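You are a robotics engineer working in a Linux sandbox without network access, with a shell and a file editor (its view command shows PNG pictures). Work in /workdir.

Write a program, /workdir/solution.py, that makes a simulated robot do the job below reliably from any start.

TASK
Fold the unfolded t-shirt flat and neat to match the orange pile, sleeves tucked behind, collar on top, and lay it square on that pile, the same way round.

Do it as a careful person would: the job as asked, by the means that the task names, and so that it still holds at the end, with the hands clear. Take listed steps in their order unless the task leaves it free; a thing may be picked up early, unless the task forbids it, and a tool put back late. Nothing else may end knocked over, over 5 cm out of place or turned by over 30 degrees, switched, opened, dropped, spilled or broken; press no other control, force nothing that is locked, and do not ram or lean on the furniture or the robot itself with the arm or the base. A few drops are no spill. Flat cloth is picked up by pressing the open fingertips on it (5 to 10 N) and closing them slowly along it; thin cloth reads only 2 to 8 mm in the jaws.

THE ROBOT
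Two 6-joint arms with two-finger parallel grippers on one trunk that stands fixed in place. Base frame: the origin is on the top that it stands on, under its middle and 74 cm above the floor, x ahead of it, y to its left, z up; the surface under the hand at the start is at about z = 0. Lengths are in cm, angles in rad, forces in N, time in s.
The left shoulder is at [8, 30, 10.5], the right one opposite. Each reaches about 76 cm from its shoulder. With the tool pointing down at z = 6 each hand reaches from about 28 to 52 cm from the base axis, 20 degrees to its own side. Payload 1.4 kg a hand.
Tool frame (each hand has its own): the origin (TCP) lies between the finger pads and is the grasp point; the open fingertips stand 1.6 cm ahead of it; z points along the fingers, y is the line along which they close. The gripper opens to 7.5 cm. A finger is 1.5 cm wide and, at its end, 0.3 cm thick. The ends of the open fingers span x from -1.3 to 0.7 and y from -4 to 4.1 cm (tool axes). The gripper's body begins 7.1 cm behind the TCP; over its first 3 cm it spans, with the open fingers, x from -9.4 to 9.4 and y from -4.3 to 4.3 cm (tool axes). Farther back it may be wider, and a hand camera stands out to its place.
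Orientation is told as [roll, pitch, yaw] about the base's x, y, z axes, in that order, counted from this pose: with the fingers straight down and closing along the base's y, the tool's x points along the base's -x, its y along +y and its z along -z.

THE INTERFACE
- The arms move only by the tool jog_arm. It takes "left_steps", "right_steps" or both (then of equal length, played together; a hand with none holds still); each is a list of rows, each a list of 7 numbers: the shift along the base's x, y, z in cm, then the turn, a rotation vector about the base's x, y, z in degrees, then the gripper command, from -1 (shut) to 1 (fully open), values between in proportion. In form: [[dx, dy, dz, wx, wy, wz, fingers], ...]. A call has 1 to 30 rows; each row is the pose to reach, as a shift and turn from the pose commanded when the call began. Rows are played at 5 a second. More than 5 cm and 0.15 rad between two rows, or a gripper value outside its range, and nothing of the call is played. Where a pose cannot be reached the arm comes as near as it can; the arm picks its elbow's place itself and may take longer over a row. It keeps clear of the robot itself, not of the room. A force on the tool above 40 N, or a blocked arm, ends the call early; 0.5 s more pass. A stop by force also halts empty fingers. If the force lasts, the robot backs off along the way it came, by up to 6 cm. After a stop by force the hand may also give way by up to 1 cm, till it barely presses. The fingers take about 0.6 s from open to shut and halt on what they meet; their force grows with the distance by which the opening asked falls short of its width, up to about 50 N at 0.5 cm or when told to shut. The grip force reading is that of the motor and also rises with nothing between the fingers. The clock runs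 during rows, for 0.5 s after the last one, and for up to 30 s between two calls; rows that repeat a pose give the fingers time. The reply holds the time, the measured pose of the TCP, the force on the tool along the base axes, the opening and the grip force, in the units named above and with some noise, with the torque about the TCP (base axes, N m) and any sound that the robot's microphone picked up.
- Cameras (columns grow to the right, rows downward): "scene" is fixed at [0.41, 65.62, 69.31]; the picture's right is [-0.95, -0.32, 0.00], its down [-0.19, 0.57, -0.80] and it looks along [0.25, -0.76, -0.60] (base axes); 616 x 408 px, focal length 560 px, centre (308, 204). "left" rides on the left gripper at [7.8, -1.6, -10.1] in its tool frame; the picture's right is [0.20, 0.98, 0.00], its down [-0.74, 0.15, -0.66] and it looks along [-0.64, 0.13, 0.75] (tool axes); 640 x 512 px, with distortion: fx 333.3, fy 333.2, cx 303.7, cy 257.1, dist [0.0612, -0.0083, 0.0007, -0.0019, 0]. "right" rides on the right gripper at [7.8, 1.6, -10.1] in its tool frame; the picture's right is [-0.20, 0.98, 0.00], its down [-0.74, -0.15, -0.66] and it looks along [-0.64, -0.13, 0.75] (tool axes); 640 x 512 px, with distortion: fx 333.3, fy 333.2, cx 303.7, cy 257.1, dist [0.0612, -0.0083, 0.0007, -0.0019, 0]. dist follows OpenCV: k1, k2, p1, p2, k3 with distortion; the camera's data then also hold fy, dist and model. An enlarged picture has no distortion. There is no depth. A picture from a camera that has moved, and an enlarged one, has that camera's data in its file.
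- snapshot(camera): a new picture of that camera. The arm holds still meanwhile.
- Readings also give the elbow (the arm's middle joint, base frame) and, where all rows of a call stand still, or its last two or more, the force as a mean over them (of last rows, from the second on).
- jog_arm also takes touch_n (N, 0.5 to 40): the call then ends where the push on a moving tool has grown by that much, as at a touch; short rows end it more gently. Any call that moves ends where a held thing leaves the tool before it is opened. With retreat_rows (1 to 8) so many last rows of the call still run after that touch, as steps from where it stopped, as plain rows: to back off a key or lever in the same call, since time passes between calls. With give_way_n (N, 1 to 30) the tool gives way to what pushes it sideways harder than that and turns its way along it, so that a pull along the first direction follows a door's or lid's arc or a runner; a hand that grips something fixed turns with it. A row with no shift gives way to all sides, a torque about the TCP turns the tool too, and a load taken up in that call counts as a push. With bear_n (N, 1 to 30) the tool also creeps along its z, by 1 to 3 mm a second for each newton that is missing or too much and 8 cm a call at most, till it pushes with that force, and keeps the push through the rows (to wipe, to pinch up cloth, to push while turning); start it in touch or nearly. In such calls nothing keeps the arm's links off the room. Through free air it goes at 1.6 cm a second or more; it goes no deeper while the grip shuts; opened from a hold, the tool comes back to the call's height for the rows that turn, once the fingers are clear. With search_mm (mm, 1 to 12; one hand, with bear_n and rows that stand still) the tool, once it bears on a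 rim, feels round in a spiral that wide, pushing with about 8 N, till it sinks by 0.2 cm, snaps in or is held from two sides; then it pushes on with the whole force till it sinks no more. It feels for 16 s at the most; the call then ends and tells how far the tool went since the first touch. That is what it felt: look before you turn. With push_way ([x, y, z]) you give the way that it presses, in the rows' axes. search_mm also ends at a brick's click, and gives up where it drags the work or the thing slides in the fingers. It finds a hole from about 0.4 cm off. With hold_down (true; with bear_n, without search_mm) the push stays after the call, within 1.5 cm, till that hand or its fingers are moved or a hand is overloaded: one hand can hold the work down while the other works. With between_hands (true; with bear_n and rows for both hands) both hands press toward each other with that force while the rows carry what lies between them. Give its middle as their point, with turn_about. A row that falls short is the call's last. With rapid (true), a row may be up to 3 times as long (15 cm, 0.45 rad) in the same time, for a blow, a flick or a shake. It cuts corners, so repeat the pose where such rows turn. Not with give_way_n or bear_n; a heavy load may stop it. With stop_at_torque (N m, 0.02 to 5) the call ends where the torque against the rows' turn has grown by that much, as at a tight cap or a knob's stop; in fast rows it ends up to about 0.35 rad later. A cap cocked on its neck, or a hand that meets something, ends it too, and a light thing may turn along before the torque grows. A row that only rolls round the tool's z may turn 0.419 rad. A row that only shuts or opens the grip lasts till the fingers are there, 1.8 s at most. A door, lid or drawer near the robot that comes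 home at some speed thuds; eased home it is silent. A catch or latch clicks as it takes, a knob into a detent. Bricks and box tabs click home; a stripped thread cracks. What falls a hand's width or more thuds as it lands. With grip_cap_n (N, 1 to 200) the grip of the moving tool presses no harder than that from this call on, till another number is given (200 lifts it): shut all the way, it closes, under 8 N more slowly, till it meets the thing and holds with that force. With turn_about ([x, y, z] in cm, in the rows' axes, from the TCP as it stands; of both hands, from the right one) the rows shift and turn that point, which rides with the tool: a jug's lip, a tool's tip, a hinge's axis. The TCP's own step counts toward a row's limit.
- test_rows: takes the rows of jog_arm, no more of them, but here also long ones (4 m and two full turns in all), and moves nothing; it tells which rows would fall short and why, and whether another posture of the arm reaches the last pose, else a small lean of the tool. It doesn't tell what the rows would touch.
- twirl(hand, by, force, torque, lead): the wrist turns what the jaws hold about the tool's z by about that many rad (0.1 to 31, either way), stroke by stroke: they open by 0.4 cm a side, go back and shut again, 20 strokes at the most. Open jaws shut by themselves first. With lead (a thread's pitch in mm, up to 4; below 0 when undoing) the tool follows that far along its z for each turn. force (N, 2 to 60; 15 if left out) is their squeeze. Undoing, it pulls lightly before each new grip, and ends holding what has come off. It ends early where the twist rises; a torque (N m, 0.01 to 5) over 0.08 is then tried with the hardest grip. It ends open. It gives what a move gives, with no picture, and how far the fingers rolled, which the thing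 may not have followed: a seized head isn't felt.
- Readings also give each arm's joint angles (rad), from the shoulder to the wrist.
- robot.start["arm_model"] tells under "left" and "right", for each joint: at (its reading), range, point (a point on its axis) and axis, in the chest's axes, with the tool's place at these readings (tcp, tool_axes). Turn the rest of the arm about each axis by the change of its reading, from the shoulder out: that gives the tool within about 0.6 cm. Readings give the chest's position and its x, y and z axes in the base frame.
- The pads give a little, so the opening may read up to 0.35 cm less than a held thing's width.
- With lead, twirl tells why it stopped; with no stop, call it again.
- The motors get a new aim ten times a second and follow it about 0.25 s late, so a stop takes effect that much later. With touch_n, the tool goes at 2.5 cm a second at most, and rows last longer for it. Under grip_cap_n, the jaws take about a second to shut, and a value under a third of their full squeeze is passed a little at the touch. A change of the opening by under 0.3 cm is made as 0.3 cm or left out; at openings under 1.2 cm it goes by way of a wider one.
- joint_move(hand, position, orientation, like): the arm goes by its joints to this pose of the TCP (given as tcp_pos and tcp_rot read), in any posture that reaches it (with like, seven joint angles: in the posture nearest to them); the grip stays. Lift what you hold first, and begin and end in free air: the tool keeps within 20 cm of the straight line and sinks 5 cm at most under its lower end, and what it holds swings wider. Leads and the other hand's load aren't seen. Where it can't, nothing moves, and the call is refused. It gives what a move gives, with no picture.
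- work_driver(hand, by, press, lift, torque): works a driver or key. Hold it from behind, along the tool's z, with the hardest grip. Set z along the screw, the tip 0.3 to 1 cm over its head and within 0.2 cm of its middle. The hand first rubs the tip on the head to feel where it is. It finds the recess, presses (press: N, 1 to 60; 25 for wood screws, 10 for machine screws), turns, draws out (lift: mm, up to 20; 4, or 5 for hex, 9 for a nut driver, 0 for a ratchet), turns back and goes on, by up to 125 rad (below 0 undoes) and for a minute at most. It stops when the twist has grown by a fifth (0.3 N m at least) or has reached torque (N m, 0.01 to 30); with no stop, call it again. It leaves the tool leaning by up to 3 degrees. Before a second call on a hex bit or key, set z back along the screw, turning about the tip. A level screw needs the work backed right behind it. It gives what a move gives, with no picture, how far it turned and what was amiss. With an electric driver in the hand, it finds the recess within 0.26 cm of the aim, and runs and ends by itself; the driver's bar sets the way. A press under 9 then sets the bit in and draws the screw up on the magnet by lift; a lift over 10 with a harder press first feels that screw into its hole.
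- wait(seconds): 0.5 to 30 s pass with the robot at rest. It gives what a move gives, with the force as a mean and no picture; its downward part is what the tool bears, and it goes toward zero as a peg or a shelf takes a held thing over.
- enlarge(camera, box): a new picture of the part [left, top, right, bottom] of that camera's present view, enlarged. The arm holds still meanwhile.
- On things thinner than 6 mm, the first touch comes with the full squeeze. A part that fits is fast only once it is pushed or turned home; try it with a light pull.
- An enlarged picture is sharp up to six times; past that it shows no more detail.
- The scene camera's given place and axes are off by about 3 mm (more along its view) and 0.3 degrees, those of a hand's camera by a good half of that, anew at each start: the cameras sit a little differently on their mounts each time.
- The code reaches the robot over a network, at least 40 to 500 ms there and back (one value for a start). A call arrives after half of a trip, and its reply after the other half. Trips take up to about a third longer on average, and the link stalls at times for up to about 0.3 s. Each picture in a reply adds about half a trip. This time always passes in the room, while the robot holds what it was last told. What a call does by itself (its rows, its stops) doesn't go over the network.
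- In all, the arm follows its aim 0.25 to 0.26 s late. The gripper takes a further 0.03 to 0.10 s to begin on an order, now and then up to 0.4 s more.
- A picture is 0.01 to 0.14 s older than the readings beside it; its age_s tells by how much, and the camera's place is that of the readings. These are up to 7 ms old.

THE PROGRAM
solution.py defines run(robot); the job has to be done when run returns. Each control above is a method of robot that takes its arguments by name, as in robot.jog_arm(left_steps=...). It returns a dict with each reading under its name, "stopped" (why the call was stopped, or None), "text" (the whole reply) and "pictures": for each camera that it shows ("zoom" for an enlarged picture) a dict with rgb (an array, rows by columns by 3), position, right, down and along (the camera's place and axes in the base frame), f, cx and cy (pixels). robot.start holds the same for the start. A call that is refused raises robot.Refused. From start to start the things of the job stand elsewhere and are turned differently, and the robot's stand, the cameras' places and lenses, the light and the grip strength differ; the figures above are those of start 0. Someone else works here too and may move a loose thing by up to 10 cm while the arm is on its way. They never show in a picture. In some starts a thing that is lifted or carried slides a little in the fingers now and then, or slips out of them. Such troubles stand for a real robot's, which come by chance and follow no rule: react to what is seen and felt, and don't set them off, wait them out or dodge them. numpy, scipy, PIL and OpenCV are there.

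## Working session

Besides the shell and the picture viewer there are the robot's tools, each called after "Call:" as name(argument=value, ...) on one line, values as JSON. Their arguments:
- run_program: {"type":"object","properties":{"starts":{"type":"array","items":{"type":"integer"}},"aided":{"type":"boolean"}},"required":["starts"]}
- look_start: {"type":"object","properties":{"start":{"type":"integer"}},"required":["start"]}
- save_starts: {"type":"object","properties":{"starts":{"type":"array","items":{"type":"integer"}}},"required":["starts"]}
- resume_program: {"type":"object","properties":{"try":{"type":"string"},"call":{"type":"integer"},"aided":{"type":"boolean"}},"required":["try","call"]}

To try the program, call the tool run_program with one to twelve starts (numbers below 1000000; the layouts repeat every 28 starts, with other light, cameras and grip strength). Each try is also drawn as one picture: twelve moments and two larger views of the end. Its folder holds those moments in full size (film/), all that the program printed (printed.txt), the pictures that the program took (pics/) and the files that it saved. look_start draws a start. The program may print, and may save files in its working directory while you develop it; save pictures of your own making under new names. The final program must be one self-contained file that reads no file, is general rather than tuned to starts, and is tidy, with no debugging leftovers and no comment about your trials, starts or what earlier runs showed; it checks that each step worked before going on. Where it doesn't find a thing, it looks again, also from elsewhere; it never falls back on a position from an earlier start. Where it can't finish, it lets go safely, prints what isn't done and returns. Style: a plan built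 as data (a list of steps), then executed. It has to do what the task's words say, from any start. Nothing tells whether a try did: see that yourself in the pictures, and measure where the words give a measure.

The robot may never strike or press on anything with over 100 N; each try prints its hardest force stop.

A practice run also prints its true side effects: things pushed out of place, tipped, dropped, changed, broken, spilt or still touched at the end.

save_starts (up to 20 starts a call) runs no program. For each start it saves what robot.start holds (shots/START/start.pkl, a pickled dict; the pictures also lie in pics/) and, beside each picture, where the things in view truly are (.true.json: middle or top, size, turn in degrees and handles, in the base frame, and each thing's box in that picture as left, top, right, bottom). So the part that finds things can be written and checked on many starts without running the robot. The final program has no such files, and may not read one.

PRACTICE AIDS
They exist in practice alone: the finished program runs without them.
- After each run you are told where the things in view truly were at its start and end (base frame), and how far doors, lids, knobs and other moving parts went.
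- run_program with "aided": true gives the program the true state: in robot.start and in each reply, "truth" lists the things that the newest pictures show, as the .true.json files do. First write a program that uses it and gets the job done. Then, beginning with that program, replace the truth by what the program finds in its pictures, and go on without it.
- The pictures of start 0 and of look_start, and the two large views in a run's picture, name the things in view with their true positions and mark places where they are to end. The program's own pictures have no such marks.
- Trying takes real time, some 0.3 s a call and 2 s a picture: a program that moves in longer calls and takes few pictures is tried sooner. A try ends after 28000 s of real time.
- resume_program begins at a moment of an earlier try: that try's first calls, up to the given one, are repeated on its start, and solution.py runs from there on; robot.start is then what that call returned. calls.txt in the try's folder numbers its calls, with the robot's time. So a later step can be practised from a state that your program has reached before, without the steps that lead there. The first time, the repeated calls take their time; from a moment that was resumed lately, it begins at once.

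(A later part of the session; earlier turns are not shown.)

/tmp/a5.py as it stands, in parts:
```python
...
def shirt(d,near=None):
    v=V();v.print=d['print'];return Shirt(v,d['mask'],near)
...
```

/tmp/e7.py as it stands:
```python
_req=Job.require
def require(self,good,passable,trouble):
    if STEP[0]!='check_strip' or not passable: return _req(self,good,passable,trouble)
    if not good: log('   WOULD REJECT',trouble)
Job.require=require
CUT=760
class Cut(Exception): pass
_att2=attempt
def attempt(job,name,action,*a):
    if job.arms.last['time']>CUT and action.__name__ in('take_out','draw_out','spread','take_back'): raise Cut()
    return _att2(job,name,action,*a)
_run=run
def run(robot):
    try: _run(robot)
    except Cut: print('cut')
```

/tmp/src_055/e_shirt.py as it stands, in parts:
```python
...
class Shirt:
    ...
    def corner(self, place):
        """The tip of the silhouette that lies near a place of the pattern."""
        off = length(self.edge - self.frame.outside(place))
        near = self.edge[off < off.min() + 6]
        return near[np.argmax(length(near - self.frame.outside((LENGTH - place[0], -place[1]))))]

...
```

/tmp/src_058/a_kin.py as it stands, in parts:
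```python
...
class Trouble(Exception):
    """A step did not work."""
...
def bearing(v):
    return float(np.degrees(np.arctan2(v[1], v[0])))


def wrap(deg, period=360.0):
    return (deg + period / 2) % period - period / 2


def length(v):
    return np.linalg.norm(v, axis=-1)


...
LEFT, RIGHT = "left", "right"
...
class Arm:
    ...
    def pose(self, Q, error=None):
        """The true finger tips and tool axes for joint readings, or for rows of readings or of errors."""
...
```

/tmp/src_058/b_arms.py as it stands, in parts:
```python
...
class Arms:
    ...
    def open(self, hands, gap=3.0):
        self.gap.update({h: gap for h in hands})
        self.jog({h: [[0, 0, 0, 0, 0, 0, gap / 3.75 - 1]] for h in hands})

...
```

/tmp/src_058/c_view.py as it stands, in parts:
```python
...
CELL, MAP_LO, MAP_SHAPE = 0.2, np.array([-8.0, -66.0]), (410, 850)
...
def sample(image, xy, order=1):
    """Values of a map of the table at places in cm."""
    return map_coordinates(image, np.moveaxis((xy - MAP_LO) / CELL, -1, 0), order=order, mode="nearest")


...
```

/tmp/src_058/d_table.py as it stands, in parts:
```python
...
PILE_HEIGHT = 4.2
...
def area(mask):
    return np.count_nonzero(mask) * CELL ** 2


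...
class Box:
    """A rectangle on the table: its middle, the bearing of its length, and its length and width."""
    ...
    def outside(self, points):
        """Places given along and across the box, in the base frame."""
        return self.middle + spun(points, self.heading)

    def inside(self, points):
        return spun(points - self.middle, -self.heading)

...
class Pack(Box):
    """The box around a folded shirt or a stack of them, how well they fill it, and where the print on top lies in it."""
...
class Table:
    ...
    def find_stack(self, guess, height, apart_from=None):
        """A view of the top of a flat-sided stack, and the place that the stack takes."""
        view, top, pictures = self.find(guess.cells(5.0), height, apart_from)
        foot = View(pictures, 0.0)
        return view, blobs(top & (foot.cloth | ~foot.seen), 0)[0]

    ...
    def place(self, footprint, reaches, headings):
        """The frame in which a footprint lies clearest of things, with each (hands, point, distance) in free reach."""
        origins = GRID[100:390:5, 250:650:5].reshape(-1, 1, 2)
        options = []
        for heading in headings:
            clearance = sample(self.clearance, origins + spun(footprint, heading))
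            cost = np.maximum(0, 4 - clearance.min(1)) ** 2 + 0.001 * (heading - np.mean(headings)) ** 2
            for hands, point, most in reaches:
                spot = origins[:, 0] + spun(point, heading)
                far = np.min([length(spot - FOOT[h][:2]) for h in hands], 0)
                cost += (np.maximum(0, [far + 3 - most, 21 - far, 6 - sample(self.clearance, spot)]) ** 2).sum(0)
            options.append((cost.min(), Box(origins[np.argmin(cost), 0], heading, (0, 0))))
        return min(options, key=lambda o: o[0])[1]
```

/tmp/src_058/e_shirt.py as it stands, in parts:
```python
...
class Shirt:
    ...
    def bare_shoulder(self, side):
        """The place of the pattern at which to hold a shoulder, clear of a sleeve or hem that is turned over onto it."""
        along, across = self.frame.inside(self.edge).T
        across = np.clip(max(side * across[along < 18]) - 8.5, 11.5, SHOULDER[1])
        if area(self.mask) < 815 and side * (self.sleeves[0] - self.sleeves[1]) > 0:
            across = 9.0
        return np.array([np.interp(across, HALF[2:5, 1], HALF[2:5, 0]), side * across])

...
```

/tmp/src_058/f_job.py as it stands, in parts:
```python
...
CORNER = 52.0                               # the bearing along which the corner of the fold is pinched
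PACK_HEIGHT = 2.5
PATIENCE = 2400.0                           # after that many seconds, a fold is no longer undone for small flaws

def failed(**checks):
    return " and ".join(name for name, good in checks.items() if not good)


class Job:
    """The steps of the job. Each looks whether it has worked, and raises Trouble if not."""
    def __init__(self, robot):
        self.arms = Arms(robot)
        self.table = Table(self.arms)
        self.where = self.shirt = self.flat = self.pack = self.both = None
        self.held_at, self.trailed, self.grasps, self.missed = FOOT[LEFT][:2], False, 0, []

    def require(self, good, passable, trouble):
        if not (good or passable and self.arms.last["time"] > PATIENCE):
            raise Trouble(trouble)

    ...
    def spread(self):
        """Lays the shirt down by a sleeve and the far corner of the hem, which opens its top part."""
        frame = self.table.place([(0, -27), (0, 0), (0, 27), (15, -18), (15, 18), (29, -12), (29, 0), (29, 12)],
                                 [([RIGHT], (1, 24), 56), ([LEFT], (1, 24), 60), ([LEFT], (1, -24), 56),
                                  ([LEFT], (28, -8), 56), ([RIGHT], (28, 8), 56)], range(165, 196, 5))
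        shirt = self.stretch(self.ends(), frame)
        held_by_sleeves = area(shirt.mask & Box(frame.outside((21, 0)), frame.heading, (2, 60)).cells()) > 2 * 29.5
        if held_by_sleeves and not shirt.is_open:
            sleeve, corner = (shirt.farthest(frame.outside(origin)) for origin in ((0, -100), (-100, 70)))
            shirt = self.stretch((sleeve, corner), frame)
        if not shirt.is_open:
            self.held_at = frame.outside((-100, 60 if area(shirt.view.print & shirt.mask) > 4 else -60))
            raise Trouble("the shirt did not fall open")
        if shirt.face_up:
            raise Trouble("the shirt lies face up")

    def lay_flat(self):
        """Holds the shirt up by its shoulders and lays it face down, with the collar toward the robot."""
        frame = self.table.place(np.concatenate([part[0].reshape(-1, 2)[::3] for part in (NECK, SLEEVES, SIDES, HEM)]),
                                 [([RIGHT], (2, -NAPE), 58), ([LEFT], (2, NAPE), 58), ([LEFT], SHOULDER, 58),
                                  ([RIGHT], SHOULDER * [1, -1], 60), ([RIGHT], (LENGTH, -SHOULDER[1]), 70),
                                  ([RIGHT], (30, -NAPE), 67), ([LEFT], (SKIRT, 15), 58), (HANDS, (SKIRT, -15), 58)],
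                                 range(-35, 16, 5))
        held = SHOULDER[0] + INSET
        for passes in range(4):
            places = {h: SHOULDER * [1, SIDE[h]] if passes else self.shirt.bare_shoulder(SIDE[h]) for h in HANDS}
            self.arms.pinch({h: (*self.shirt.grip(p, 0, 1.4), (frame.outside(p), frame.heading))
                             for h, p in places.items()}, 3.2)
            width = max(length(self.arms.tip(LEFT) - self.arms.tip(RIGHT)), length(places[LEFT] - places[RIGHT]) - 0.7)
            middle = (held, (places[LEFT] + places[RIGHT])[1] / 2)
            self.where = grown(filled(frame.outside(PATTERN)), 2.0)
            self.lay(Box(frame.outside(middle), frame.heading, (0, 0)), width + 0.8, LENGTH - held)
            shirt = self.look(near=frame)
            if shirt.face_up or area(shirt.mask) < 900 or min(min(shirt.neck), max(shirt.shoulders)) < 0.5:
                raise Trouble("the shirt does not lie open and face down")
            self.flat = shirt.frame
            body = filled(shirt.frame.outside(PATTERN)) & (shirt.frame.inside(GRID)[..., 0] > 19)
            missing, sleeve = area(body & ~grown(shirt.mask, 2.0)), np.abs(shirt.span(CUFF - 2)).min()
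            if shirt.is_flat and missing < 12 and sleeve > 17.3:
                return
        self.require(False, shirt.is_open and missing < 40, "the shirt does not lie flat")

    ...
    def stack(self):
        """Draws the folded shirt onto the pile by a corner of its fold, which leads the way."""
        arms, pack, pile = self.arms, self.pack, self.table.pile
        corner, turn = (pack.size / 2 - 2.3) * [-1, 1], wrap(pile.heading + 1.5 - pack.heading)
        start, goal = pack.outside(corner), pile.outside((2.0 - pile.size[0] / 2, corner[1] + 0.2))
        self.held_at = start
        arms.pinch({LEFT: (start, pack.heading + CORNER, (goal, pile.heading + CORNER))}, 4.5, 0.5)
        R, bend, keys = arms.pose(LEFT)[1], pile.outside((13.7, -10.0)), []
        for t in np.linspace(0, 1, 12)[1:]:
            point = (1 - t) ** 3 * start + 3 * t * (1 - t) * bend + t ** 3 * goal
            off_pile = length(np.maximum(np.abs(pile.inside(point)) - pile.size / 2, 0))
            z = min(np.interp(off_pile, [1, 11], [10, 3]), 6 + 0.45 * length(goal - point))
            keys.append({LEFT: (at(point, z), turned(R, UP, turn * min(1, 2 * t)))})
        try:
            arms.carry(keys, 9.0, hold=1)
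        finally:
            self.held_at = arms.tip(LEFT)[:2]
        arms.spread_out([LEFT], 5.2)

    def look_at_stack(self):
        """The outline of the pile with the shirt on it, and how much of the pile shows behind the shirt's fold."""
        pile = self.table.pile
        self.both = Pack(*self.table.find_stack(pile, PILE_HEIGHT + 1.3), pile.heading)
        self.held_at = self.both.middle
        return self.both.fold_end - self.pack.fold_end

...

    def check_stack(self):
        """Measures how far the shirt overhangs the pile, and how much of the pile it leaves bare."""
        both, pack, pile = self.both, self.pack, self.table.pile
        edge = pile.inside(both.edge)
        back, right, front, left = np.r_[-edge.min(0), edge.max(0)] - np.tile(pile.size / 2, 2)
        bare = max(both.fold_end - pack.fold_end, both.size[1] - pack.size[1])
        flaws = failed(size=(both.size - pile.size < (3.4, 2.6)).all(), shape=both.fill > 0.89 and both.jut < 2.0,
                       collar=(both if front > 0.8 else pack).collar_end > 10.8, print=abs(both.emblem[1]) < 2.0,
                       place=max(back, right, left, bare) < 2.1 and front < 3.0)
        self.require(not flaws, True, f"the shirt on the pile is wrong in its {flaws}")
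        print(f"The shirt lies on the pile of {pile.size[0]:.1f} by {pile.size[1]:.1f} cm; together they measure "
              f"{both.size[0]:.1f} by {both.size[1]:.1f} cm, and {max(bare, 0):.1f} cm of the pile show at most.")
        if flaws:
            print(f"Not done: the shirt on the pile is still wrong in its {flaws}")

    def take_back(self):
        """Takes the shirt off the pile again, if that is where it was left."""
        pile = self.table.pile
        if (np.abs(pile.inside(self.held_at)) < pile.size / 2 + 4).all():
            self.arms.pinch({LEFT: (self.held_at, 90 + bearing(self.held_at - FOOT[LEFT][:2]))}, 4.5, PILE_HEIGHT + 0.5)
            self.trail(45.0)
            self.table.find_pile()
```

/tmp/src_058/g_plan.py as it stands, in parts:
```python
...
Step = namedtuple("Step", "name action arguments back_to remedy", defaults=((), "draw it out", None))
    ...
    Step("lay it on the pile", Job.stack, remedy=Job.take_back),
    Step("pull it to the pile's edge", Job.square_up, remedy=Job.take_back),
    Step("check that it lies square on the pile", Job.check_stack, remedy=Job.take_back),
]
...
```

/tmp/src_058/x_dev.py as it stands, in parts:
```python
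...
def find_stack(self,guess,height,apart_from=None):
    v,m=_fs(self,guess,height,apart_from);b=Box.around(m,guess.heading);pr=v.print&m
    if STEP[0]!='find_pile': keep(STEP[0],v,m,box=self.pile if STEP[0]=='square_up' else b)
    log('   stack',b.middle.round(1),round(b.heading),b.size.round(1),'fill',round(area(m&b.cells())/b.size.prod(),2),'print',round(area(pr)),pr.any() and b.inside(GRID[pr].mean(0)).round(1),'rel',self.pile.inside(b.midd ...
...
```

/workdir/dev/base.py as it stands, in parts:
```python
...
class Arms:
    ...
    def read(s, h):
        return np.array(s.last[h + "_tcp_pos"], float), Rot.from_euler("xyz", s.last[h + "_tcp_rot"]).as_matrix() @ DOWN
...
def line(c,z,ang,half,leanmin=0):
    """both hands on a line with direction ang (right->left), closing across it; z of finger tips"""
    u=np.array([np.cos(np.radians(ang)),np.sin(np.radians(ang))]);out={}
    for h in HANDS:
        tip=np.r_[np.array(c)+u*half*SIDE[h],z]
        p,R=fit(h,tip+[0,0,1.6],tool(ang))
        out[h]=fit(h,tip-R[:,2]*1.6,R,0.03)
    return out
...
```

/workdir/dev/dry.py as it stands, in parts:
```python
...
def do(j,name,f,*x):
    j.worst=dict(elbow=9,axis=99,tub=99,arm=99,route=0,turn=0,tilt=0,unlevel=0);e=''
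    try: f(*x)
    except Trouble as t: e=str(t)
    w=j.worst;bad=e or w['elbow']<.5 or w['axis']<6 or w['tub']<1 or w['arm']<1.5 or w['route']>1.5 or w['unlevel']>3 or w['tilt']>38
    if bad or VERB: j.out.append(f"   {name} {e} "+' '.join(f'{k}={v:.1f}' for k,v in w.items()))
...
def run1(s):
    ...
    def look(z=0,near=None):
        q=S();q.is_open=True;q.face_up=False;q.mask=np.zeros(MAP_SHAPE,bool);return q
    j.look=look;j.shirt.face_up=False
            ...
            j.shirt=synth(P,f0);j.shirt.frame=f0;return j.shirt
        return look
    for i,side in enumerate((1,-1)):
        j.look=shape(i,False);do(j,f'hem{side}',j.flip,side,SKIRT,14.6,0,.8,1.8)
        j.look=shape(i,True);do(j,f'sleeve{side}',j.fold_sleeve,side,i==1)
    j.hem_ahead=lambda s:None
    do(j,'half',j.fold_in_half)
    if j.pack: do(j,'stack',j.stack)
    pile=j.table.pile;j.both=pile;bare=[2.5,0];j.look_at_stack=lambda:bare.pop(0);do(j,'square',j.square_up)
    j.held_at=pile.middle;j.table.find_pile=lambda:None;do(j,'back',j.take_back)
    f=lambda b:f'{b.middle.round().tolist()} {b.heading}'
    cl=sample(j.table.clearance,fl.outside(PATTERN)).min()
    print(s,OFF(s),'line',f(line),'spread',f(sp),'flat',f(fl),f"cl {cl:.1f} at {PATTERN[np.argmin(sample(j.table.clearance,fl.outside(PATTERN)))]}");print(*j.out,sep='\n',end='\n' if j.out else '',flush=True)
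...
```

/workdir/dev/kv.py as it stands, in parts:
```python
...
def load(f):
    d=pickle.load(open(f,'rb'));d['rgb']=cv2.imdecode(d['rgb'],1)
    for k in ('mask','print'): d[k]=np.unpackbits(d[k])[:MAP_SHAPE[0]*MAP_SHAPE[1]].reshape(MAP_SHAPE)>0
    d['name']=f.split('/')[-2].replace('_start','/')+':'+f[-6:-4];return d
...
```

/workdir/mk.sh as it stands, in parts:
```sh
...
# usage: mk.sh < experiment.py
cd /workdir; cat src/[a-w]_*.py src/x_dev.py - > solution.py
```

```bash
cd /workdir && python - <<'E'
import re
p='src/f_job.py';s=open(p).read()
def rep(a,b):
    global s
    assert s.count(a)==1,a
    s=s.replace(a,b)
rep("""            if shirt.face_up or area(shirt.mask) < 900 or min(min(shirt.neck), max(shirt.shoulders)) < 0.5:""",
"""            if shirt.face_up or area(shirt.mask) < 1150 or min(shirt.neck) < 0.55 or min(shirt.shoulders) < 0.45:""")
rep("""            raise Trouble("the shirt lies face up")
""","""            raise Trouble("the shirt lies face up")
        if area(shirt.mask) < 805:
            raise Trouble("the hem lies over a shoulder")
""")
rep("pile.outside((2.0 - pile.size[0] / 2, corner[1] + 0.2))","pile.outside((1.7 - pile.size[0] / 2, corner[1] + 0.1))")
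rep("""        R, bend, keys = arms.pose(LEFT)[1], pile.outside((13.7, -10.0)), []
""","""        R, bend, keys = arms.pose(LEFT)[1], pile.outside((13.7, -0.42 * pile.inside(start)[0])), []
""")
rep('''"""Draws the folded shirt onto the pile by a corner of its fold, which leads the way."""''',
    '''"""Draws the folded shirt onto the pile by a corner of its fold, on a curve along which it swings into line."""''')
a=s.index("    def look_at_stack(self):");b=s.index("    def take_back(self):")
s=s[:a]+'''    def check_stack(self):
        """Measures the outline of shirt and pile together: how far the shirt overhangs, and how much it leaves bare."""
        pack, pile = self.pack, self.table.pile
        both = Pack(*self.table.find_stack(pile, PILE_HEIGHT + 1.3), pile.heading)
        self.held_at = both.middle
        overhangs = np.abs(np.percentile(pile.inside(both.edge), [6, 94], axis=0)) - pile.size / 2
        bare = max(both.fold_end - pack.fold_end, both.collar_end - pack.collar_end, both.size[1] - pack.size[1], 0)
        flaws = failed(size=(both.size - pile.size < (3.0, 2.6)).all(), shape=both.fill > 0.89 and both.jut < 1.9,
                       collar=(both if overhangs[1, 0] > 0.3 else pack).collar_end > 10.8, print=abs(both.emblem[1]) < 2.1,
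                       place=max(overhangs.max(), bare) < 2.3, turn=abs(wrap(both.heading - pile.heading)) < 5.8)
        self.require(not flaws, True, f"the shirt on the pile is wrong in its {flaws}")
        print(f"The shirt lies on the pile of {pile.size[0]:.1f} by {pile.size[1]:.1f} cm. It overhangs by "
              f"{overhangs.max():.1f} cm and leaves {bare:.1f} cm bare at most.")
        if flaws:
            print(f"Not done: the shirt on the pile is still wrong in its {flaws}")

'''+s[b:]
rep("self.where = self.shirt = self.flat = self.pack = self.both = None","self.where = self.shirt = self.flat = self.pack = None")
open(p,'w').write(s)
p='src/e_shirt.py';s=open(p).read()
rep('''clear of a sleeve or hem that is turned''','''clear of a sleeve that is turned''')
rep('''        if area(self.mask) < 815 and side * (self.sleeves[0] - self.sleeves[1]) > 0:
            across = 9.0
''','')
open(p,'w').write(s)
p='src/d_table.py';s=open(p).read()
rep('''                cost += (np.maximum(0, [far + 3 - most, 21 - far, 6 - sample(self.clearance, spot)]) ** 2).sum(0)
''','''                cramped = 1.6 * (6 - sample(self.clearance, spot))
                cost += (np.maximum(0, [far + 3 - most, 21 - far, cramped]) ** 2).sum(0)
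''')
open(p,'w').write(s)
p='src/g_plan.py';s=open(p).read()
rep('''    Step("pull it to the pile's edge", Job.square_up, remedy=Job.take_back),
''','')
open(p,'w').write(s)
p='src/x_dev.py';s=open(p).read()
rep("STEP[0]=='square_up'","STEP[0]=='check_stack'")
open(p,'w').write(s)
p='dev/dry.py';s=open(p).read()
rep("pile=j.table.pile;j.both=pile;bare=[2.5,0];j.look_at_stack=lambda:bare.pop(0);do(j,'square',j.square_up)","pile=j.table.pile")
rep("q.mask=np.zeros(MAP_SHAPE,bool)","q.mask=np.zeros(MAP_SHAPE,bool);q.mask[:,:60]=True")
open(p,'w').write(s)
E
cat > /tmp/c7.py <<'E'
import sys,glob,re;sys.path.insert(0,'/workdir/dev')
from kv import *
class V:pass
def pk(d,toward):
    v=V();v.print=d['print'];return Pack(v,d['mask'],toward)
for R in sys.argv[1:]:
  for r in sorted(glob.glob(f'/workdir/runs/{R}_start*')):
    pack=None
    for f in sorted(glob.glob(r+'/view*.pkl')):
        d=load(f)
        if d['tag']=='check_pack':
            P=d['lines'][0][0];pack=pk(d,bearing(P[0]-P[3]))
        if d['tag'] in('square_up','check_stack') and pack:
            P=d['lines'][0][0];pile=Box(P[:4].mean(0),bearing(P[0]-P[3]),(length(P[0]-P[3]),length(P[0]-P[1])))
            j=Job.__new__(Job);j.pack=pack;j.table=V();j.table.pile=pile;v=V();v.print=d['print'];j.table.find_stack=lambda *a:(v,d['mask']);j.arms=V();j.arms.last={'time':0}
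            b=pk(d,pile.heading);print(d['name'],f'jut {pack.jut:.1f} {b.jut:.1f} collar {pack.collar_end:.1f} {b.collar_end:.1f}',end=' ')
            try: j.check_stack()
            except Trouble as t: print('REJECT',t)
            pack=None
E
cat dev/lib.py | head -12; python /tmp/c7.py 057 058 | sed 's/The shirt lies on the pile of//'
```

```text
import sys,glob;sys.path.insert(0,'/workdir/dev')
from sv import *
exec(''.join(open(f).read() for f in sorted(glob.glob('/workdir/src/[a-w]_*.py'))))
def show(im,box=None):
    im=im[::-1,::-1]
    if box is not None:
        x0,x1,y0,y1=box;H,W=MAP_SHAPE
        im=im[H-int((x1-MAP_LO[0])/CELL):H-int((x0-MAP_LO[0])/CELL),W-int((y1-MAP_LO[1])/CELL):W-int((y0-MAP_LO[1])/CELL)]
    return np.ascontiguousarray(np.clip(im,0,255).astype(np.uint8))
def px(P): return np.int32(np.round(((np.asarray(P)-MAP_LO)/CELL)[...,::-1]))
057/112:16 jut 0.3 0.9 collar 10.8 10.8  20.8 by 17.4 cm. It overhangs by 2.0 cm and leaves 0.9 cm bare at most.
057/114:23 jut 0.9 0.7 collar 11.4 12.1 REJECT the shirt on the pile is wrong in its place
057/119:16 jut 0.9 0.5 collar 11.2 12.5  20.8 by 17.5 cm. It overhangs by 1.1 cm and leaves 1.2 cm bare at most.
057/133:11 jut 0.4 0.7 collar 11.8 12.6  21.2 by 17.5 cm. It overhangs by 2.0 cm and leaves 1.1 cm bare at most.
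057/133:25 jut 0.8 0.9 collar 11.6 13.2 REJECT the shirt on the pile is wrong in its turn
057/134:16 jut 1.2 0.7 collar 11.0 12.1  21.2 by 17.6 cm. It overhangs by 0.7 cm and leaves 1.1 cm bare at most.
057/137:11 jut 0.4 0.7 collar 11.7 13.2  21.3 by 17.3 cm. It overhangs by 1.9 cm and leaves 1.5 cm bare at most.
057/138:16 jut 1.3 1.1 collar 11.5 11.6  21.1 by 17.4 cm. It overhangs by 1.8 cm and leaves 0.8 cm bare at most.
057/139:11 jut 1.2 1.6 collar 11.6 12.0  21.1 by 17.1 cm. It overhangs by 1.3 cm and leaves 1.1 cm bare at most.
058/140:16 jut 1.2 1.2 collar 10.8 12.6  21.2 by 17.3 cm. It overhangs by 1.9 cm and leaves 1.8 cm bare at most.
058/141:17 jut 0.7 0.6 collar 12.1 12.8  21.5 by 17.5 cm. It overhangs by 2.1 cm and leaves 0.9 cm bare at most.
058/142:20 jut 1.3 1.0 collar 11.7 12.4 REJECT the shirt on the pile is wrong in its turn
058/143:23 jut 0.6 1.4 collar 12.2 11.8 REJECT the shirt on the pile is wrong in its place
058/145:12 jut 0.9 0.6 collar 11.4 11.5  20.6 by 17.7 cm. It overhangs by 1.2 cm and leaves 1.9 cm bare at most.
058/146:20 jut 0.6 0.8 collar 10.1 12.6 REJECT the shirt on the pile is wrong in its place
058/147:16 jut 0.7 0.6 collar 11.0 12.6  20.8 by 17.7 cm. It overhangs by 1.4 cm and leaves 1.6 cm bare at most.
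058/148:19 jut 0.5 1.0 collar 11.2 11.8  21.0 by 17.2 cm. It overhangs by 1.3 cm and leaves 1.6 cm bare at most.
058/149:25 jut 0.9 1.7 collar 11.4 12.0  21.9 by 17.9 cm. It overhangs by 0.9 cm and leaves 2.0 cm bare at most.
058/153:12 jut 0.6 0.8 collar 12.1 12.6  21.4 by 18.3 cm. It overhangs by 0.9 cm and leaves 1.5 cm bare at most.
058/156:18 jut 0.5 0.5 collar 10.9 11.8  21.5 by 17.6 cm. It overhangs by 2.1 cm and leaves 2.3 cm bare at most.
```

```bash
cd /workdir && python - <<'E'
p='src/f_job.py';s=open(p).read()
def rep(a,b):
    global s
    assert s.count(a)==1,a
    s=s.replace(a,b)
rep("pile.outside((1.7 - pile.size[0] / 2, corner[1] + 0.1))","pile.outside(corner + LEAD)")
rep("both.fold_end - pack.fold_end, both.collar_end - pack.collar_end, both.size","both.fold_end - pack.fold_end, both.size")
rep("< 5.8)","< 5.4)")
rep("max(overhangs.max(), bare) < 2.3","max(overhangs.max(), bare) < 2.4")
rep("PACK_HEIGHT = 2.5\n","LEAD = np.array([-0.8, 0.1])                # how far that corner is drawn past its place, as it gathers in the fingers\nPACK_HEIGHT = 2.5\n")
open(p,'w').write(s)
E
python /tmp/c7.py 057 058 | grep REJ; ./mk.sh < /tmp/e7.py && (python dev/dry.py 0 5 6 7 8 9 10 > /tmp/d1.txt 2>&1 & python dev/dry.py 23 14 15 16 17 18 24 > /tmp/d2.txt 2>&1; wait); cat /tmp/d1.txt /tmp/d2.txt | cut -c1-160
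```

```text
057/112:16 jut 0.3 0.9 collar 10.8 10.8 REJECT the shirt on the pile is wrong in its turn
057/114:23 jut 0.9 0.7 collar 11.4 12.1 REJECT the shirt on the pile is wrong in its place
057/133:25 jut 0.8 0.9 collar 11.6 13.2 REJECT the shirt on the pile is wrong in its turn
058/142:20 jut 1.3 1.0 collar 11.7 12.4 REJECT the shirt on the pile is wrong in its turn
058/143:23 jut 0.6 1.4 collar 12.2 11.8 REJECT the shirt on the pile is wrong in its place
058/147:16 jut 0.7 0.6 collar 11.0 12.6 REJECT the shirt on the pile is wrong in its turn
0 0 line [48.0, -1.0] 90 spread [52.0, 24.0] 170 flat [22.0, 33.0] -10 cl -2.2 at [ 10.  -23.8]
   lay_flat  elbow=0.6 axis=24.2 tub=1.6 arm=2.8 route=0.0 turn=84.0 tilt=42.6 unlevel=0.3
5 20 line [46.0, -5.0] 80 spread [51.0, 8.0] 165 flat [19.0, 18.0] -35 cl -1.9 at [ 17.3 -21. ]
6 0 line [41.0, 3.0] 90 spread [53.0, 23.0] 170 flat [22.0, 32.0] -10 cl 0.9 at [ 10.  -23.8]
7 10 line [48.0, -2.0] 90 spread [55.0, 20.0] 175 flat [23.0, 28.0] -35 cl 4.0 at [ 4.5 12.7]
8 0 line [40.0, 7.0] 90 spread [51.0, 21.0] 165 flat [21.0, 33.0] -10 cl -0.3 at [ 10.  -23.8]
   lay_flat  elbow=0.6 axis=25.0 tub=0.0 arm=2.4 route=0.3 turn=83.1 tilt=48.0 unlevel=4.7
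9 10 line [46.0, -4.0] 90 spread [55.0, 20.0] 175 flat [21.0, 31.0] -30 cl 3.0 at [ 17.3 -21. ]
10 0 line [48.0, -1.0] 90 spread [51.0, 21.0] 165 flat [23.0, 33.0] -15 cl 1.2 at [ 10.  -23.8]
23 0 line [44.0, -1.0] 85 spread [51.0, 21.0] 165 flat [21.0, 33.0] -10 cl -1.2 at [ 10.  -23.8]
14 0 line [40.0, 2.0] 90 spread [54.0, 22.0] 175 flat [23.0, 29.0] -10 cl 2.1 at [ 10.  -23.8]
15 20 line [44.0, -6.0] 90 spread [55.0, 20.0] 175 flat [21.0, 28.0] -35 cl 5.3 at [ 0. -5.]
16 20 line [46.0, -5.0] 80 spread [52.0, 10.0] 165 flat [20.0, 20.0] -35 cl -1.7 at [ 17.3 -21. ]
17 10 line [45.0, 2.0] 85 spread [55.0, 20.0] 175 flat [22.0, 30.0] -35 cl 2.0 at [ 17.3 -21. ]
18 20 line [46.0, -5.0] 80 spread [50.0, 8.0] 165 flat [20.0, 18.0] -35 cl 1.8 at [ 17.3 -21. ]
24 20 line [45.0, -5.0] 90 spread [55.0, 20.0] 175 flat [21.0, 30.0] -30 cl 5.2 at [ 0. -5.]
```

```bash
cd /workdir && python - <<'E'
p='src/d_table.py';s=open(p).read()
a='''                cramped = 1.6 * (6 - sample(self.clearance, spot))
'''
assert a in s
s=s.replace(a,'''                cramped = (6 - sample(self.clearance, spot)) * (1 if LEFT in hands else 2)
''')
open(p,'w').write(s)
E
./mk.sh < /tmp/e7.py && (python dev/dry.py 0 5 6 7 8 3 10 > /tmp/d1.txt 2>&1 & python dev/dry.py 23 14 11 16 17 18 27 > /tmp/d2.txt 2>&1; wait); cat /tmp/d1.txt /tmp/d2.txt | cut -c1-160
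```

```text
0 0 line [48.0, -1.0] 90 spread [52.0, 24.0] 170 flat [19.0, 36.0] -15 cl -3.6 at [ 10.  -23.8]
   lay_flat  elbow=0.6 axis=24.2 tub=2.6 arm=2.8 route=0.0 turn=77.1 tilt=42.6 unlevel=0.3
5 20 line [46.0, -5.0] 80 spread [51.0, 8.0] 165 flat [21.0, 20.0] -35 cl 0.3 at [ 17.3 -21. ]
6 0 line [41.0, 3.0] 90 spread [53.0, 23.0] 170 flat [22.0, 32.0] -10 cl 0.9 at [ 10.  -23.8]
7 10 line [48.0, -2.0] 90 spread [55.0, 20.0] 175 flat [22.0, 27.0] -35 cl 2.9 at [ 17.3 -21. ]
8 0 line [40.0, 7.0] 90 spread [51.0, 21.0] 165 flat [22.0, 34.0] -15 cl -1.3 at [ 10.  -23.8]
   lay_flat  elbow=0.6 axis=25.0 tub=1.0 arm=2.4 route=0.1 turn=78.0 tilt=48.0 unlevel=4.7
3 0 line [44.0, -1.0] 85 spread [54.0, 21.0] 170 flat [21.0, 34.0] -15 cl -1.5 at [ 10.  -23.8]
10 0 line [48.0, -1.0] 90 spread [51.0, 21.0] 165 flat [22.0, 34.0] -15 cl 0.5 at [ 10.  -23.8]
23 0 line [44.0, -1.0] 85 spread [51.0, 21.0] 165 flat [21.0, 34.0] -10 cl -0.9 at [ 10.  -23.8]
14 0 line [40.0, 2.0] 90 spread [54.0, 22.0] 175 flat [23.0, 29.0] -10 cl 2.1 at [ 10.  -23.8]
11 0 line [40.0, -1.0] 90 spread [53.0, 21.0] 170 flat [22.0, 31.0] -10 cl 1.3 at [ 10.  -23.8]
16 20 line [46.0, -5.0] 80 spread [52.0, 10.0] 165 flat [21.0, 22.0] -35 cl 0.3 at [ 17.3 -21. ]
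17 10 line [45.0, 2.0] 85 spread [55.0, 20.0] 175 flat [22.0, 30.0] -35 cl 2.0 at [ 17.3 -21. ]
18 20 line [46.0, -5.0] 80 spread [50.0, 8.0] 165 flat [19.0, 18.0] -35 cl 1.9 at [ 17.3 -21. ]
27 0 line [44.0, -1.0] 85 spread [54.0, 22.0] 175 flat [23.0, 29.0] -10 cl 1.5 at [ 10.  -23.8]
```

```bash
cd /workdir && sed -i 's/(1 if LEFT in hands else 2)/(1.0 if LEFT in hands else 1.6)/' src/d_table.py && sed -i 's/^CUT=760/CUT=1250/' /tmp/e7.py && ./mk.sh < /tmp/e7.py && python dev/dry.py 0 && rm -rf /tmp/src_059 && cp -r src /tmp/src_059
```

```text
0 0 line [48.0, -1.0] 90 spread [52.0, 24.0] 170 flat [22.0, 33.0] -10 cl -2.2 at [ 10.  -23.8]
   lay_flat  elbow=0.6 axis=24.2 tub=1.6 arm=2.8 route=0.0 turn=84.0 tilt=42.6 unlevel=0.3
```

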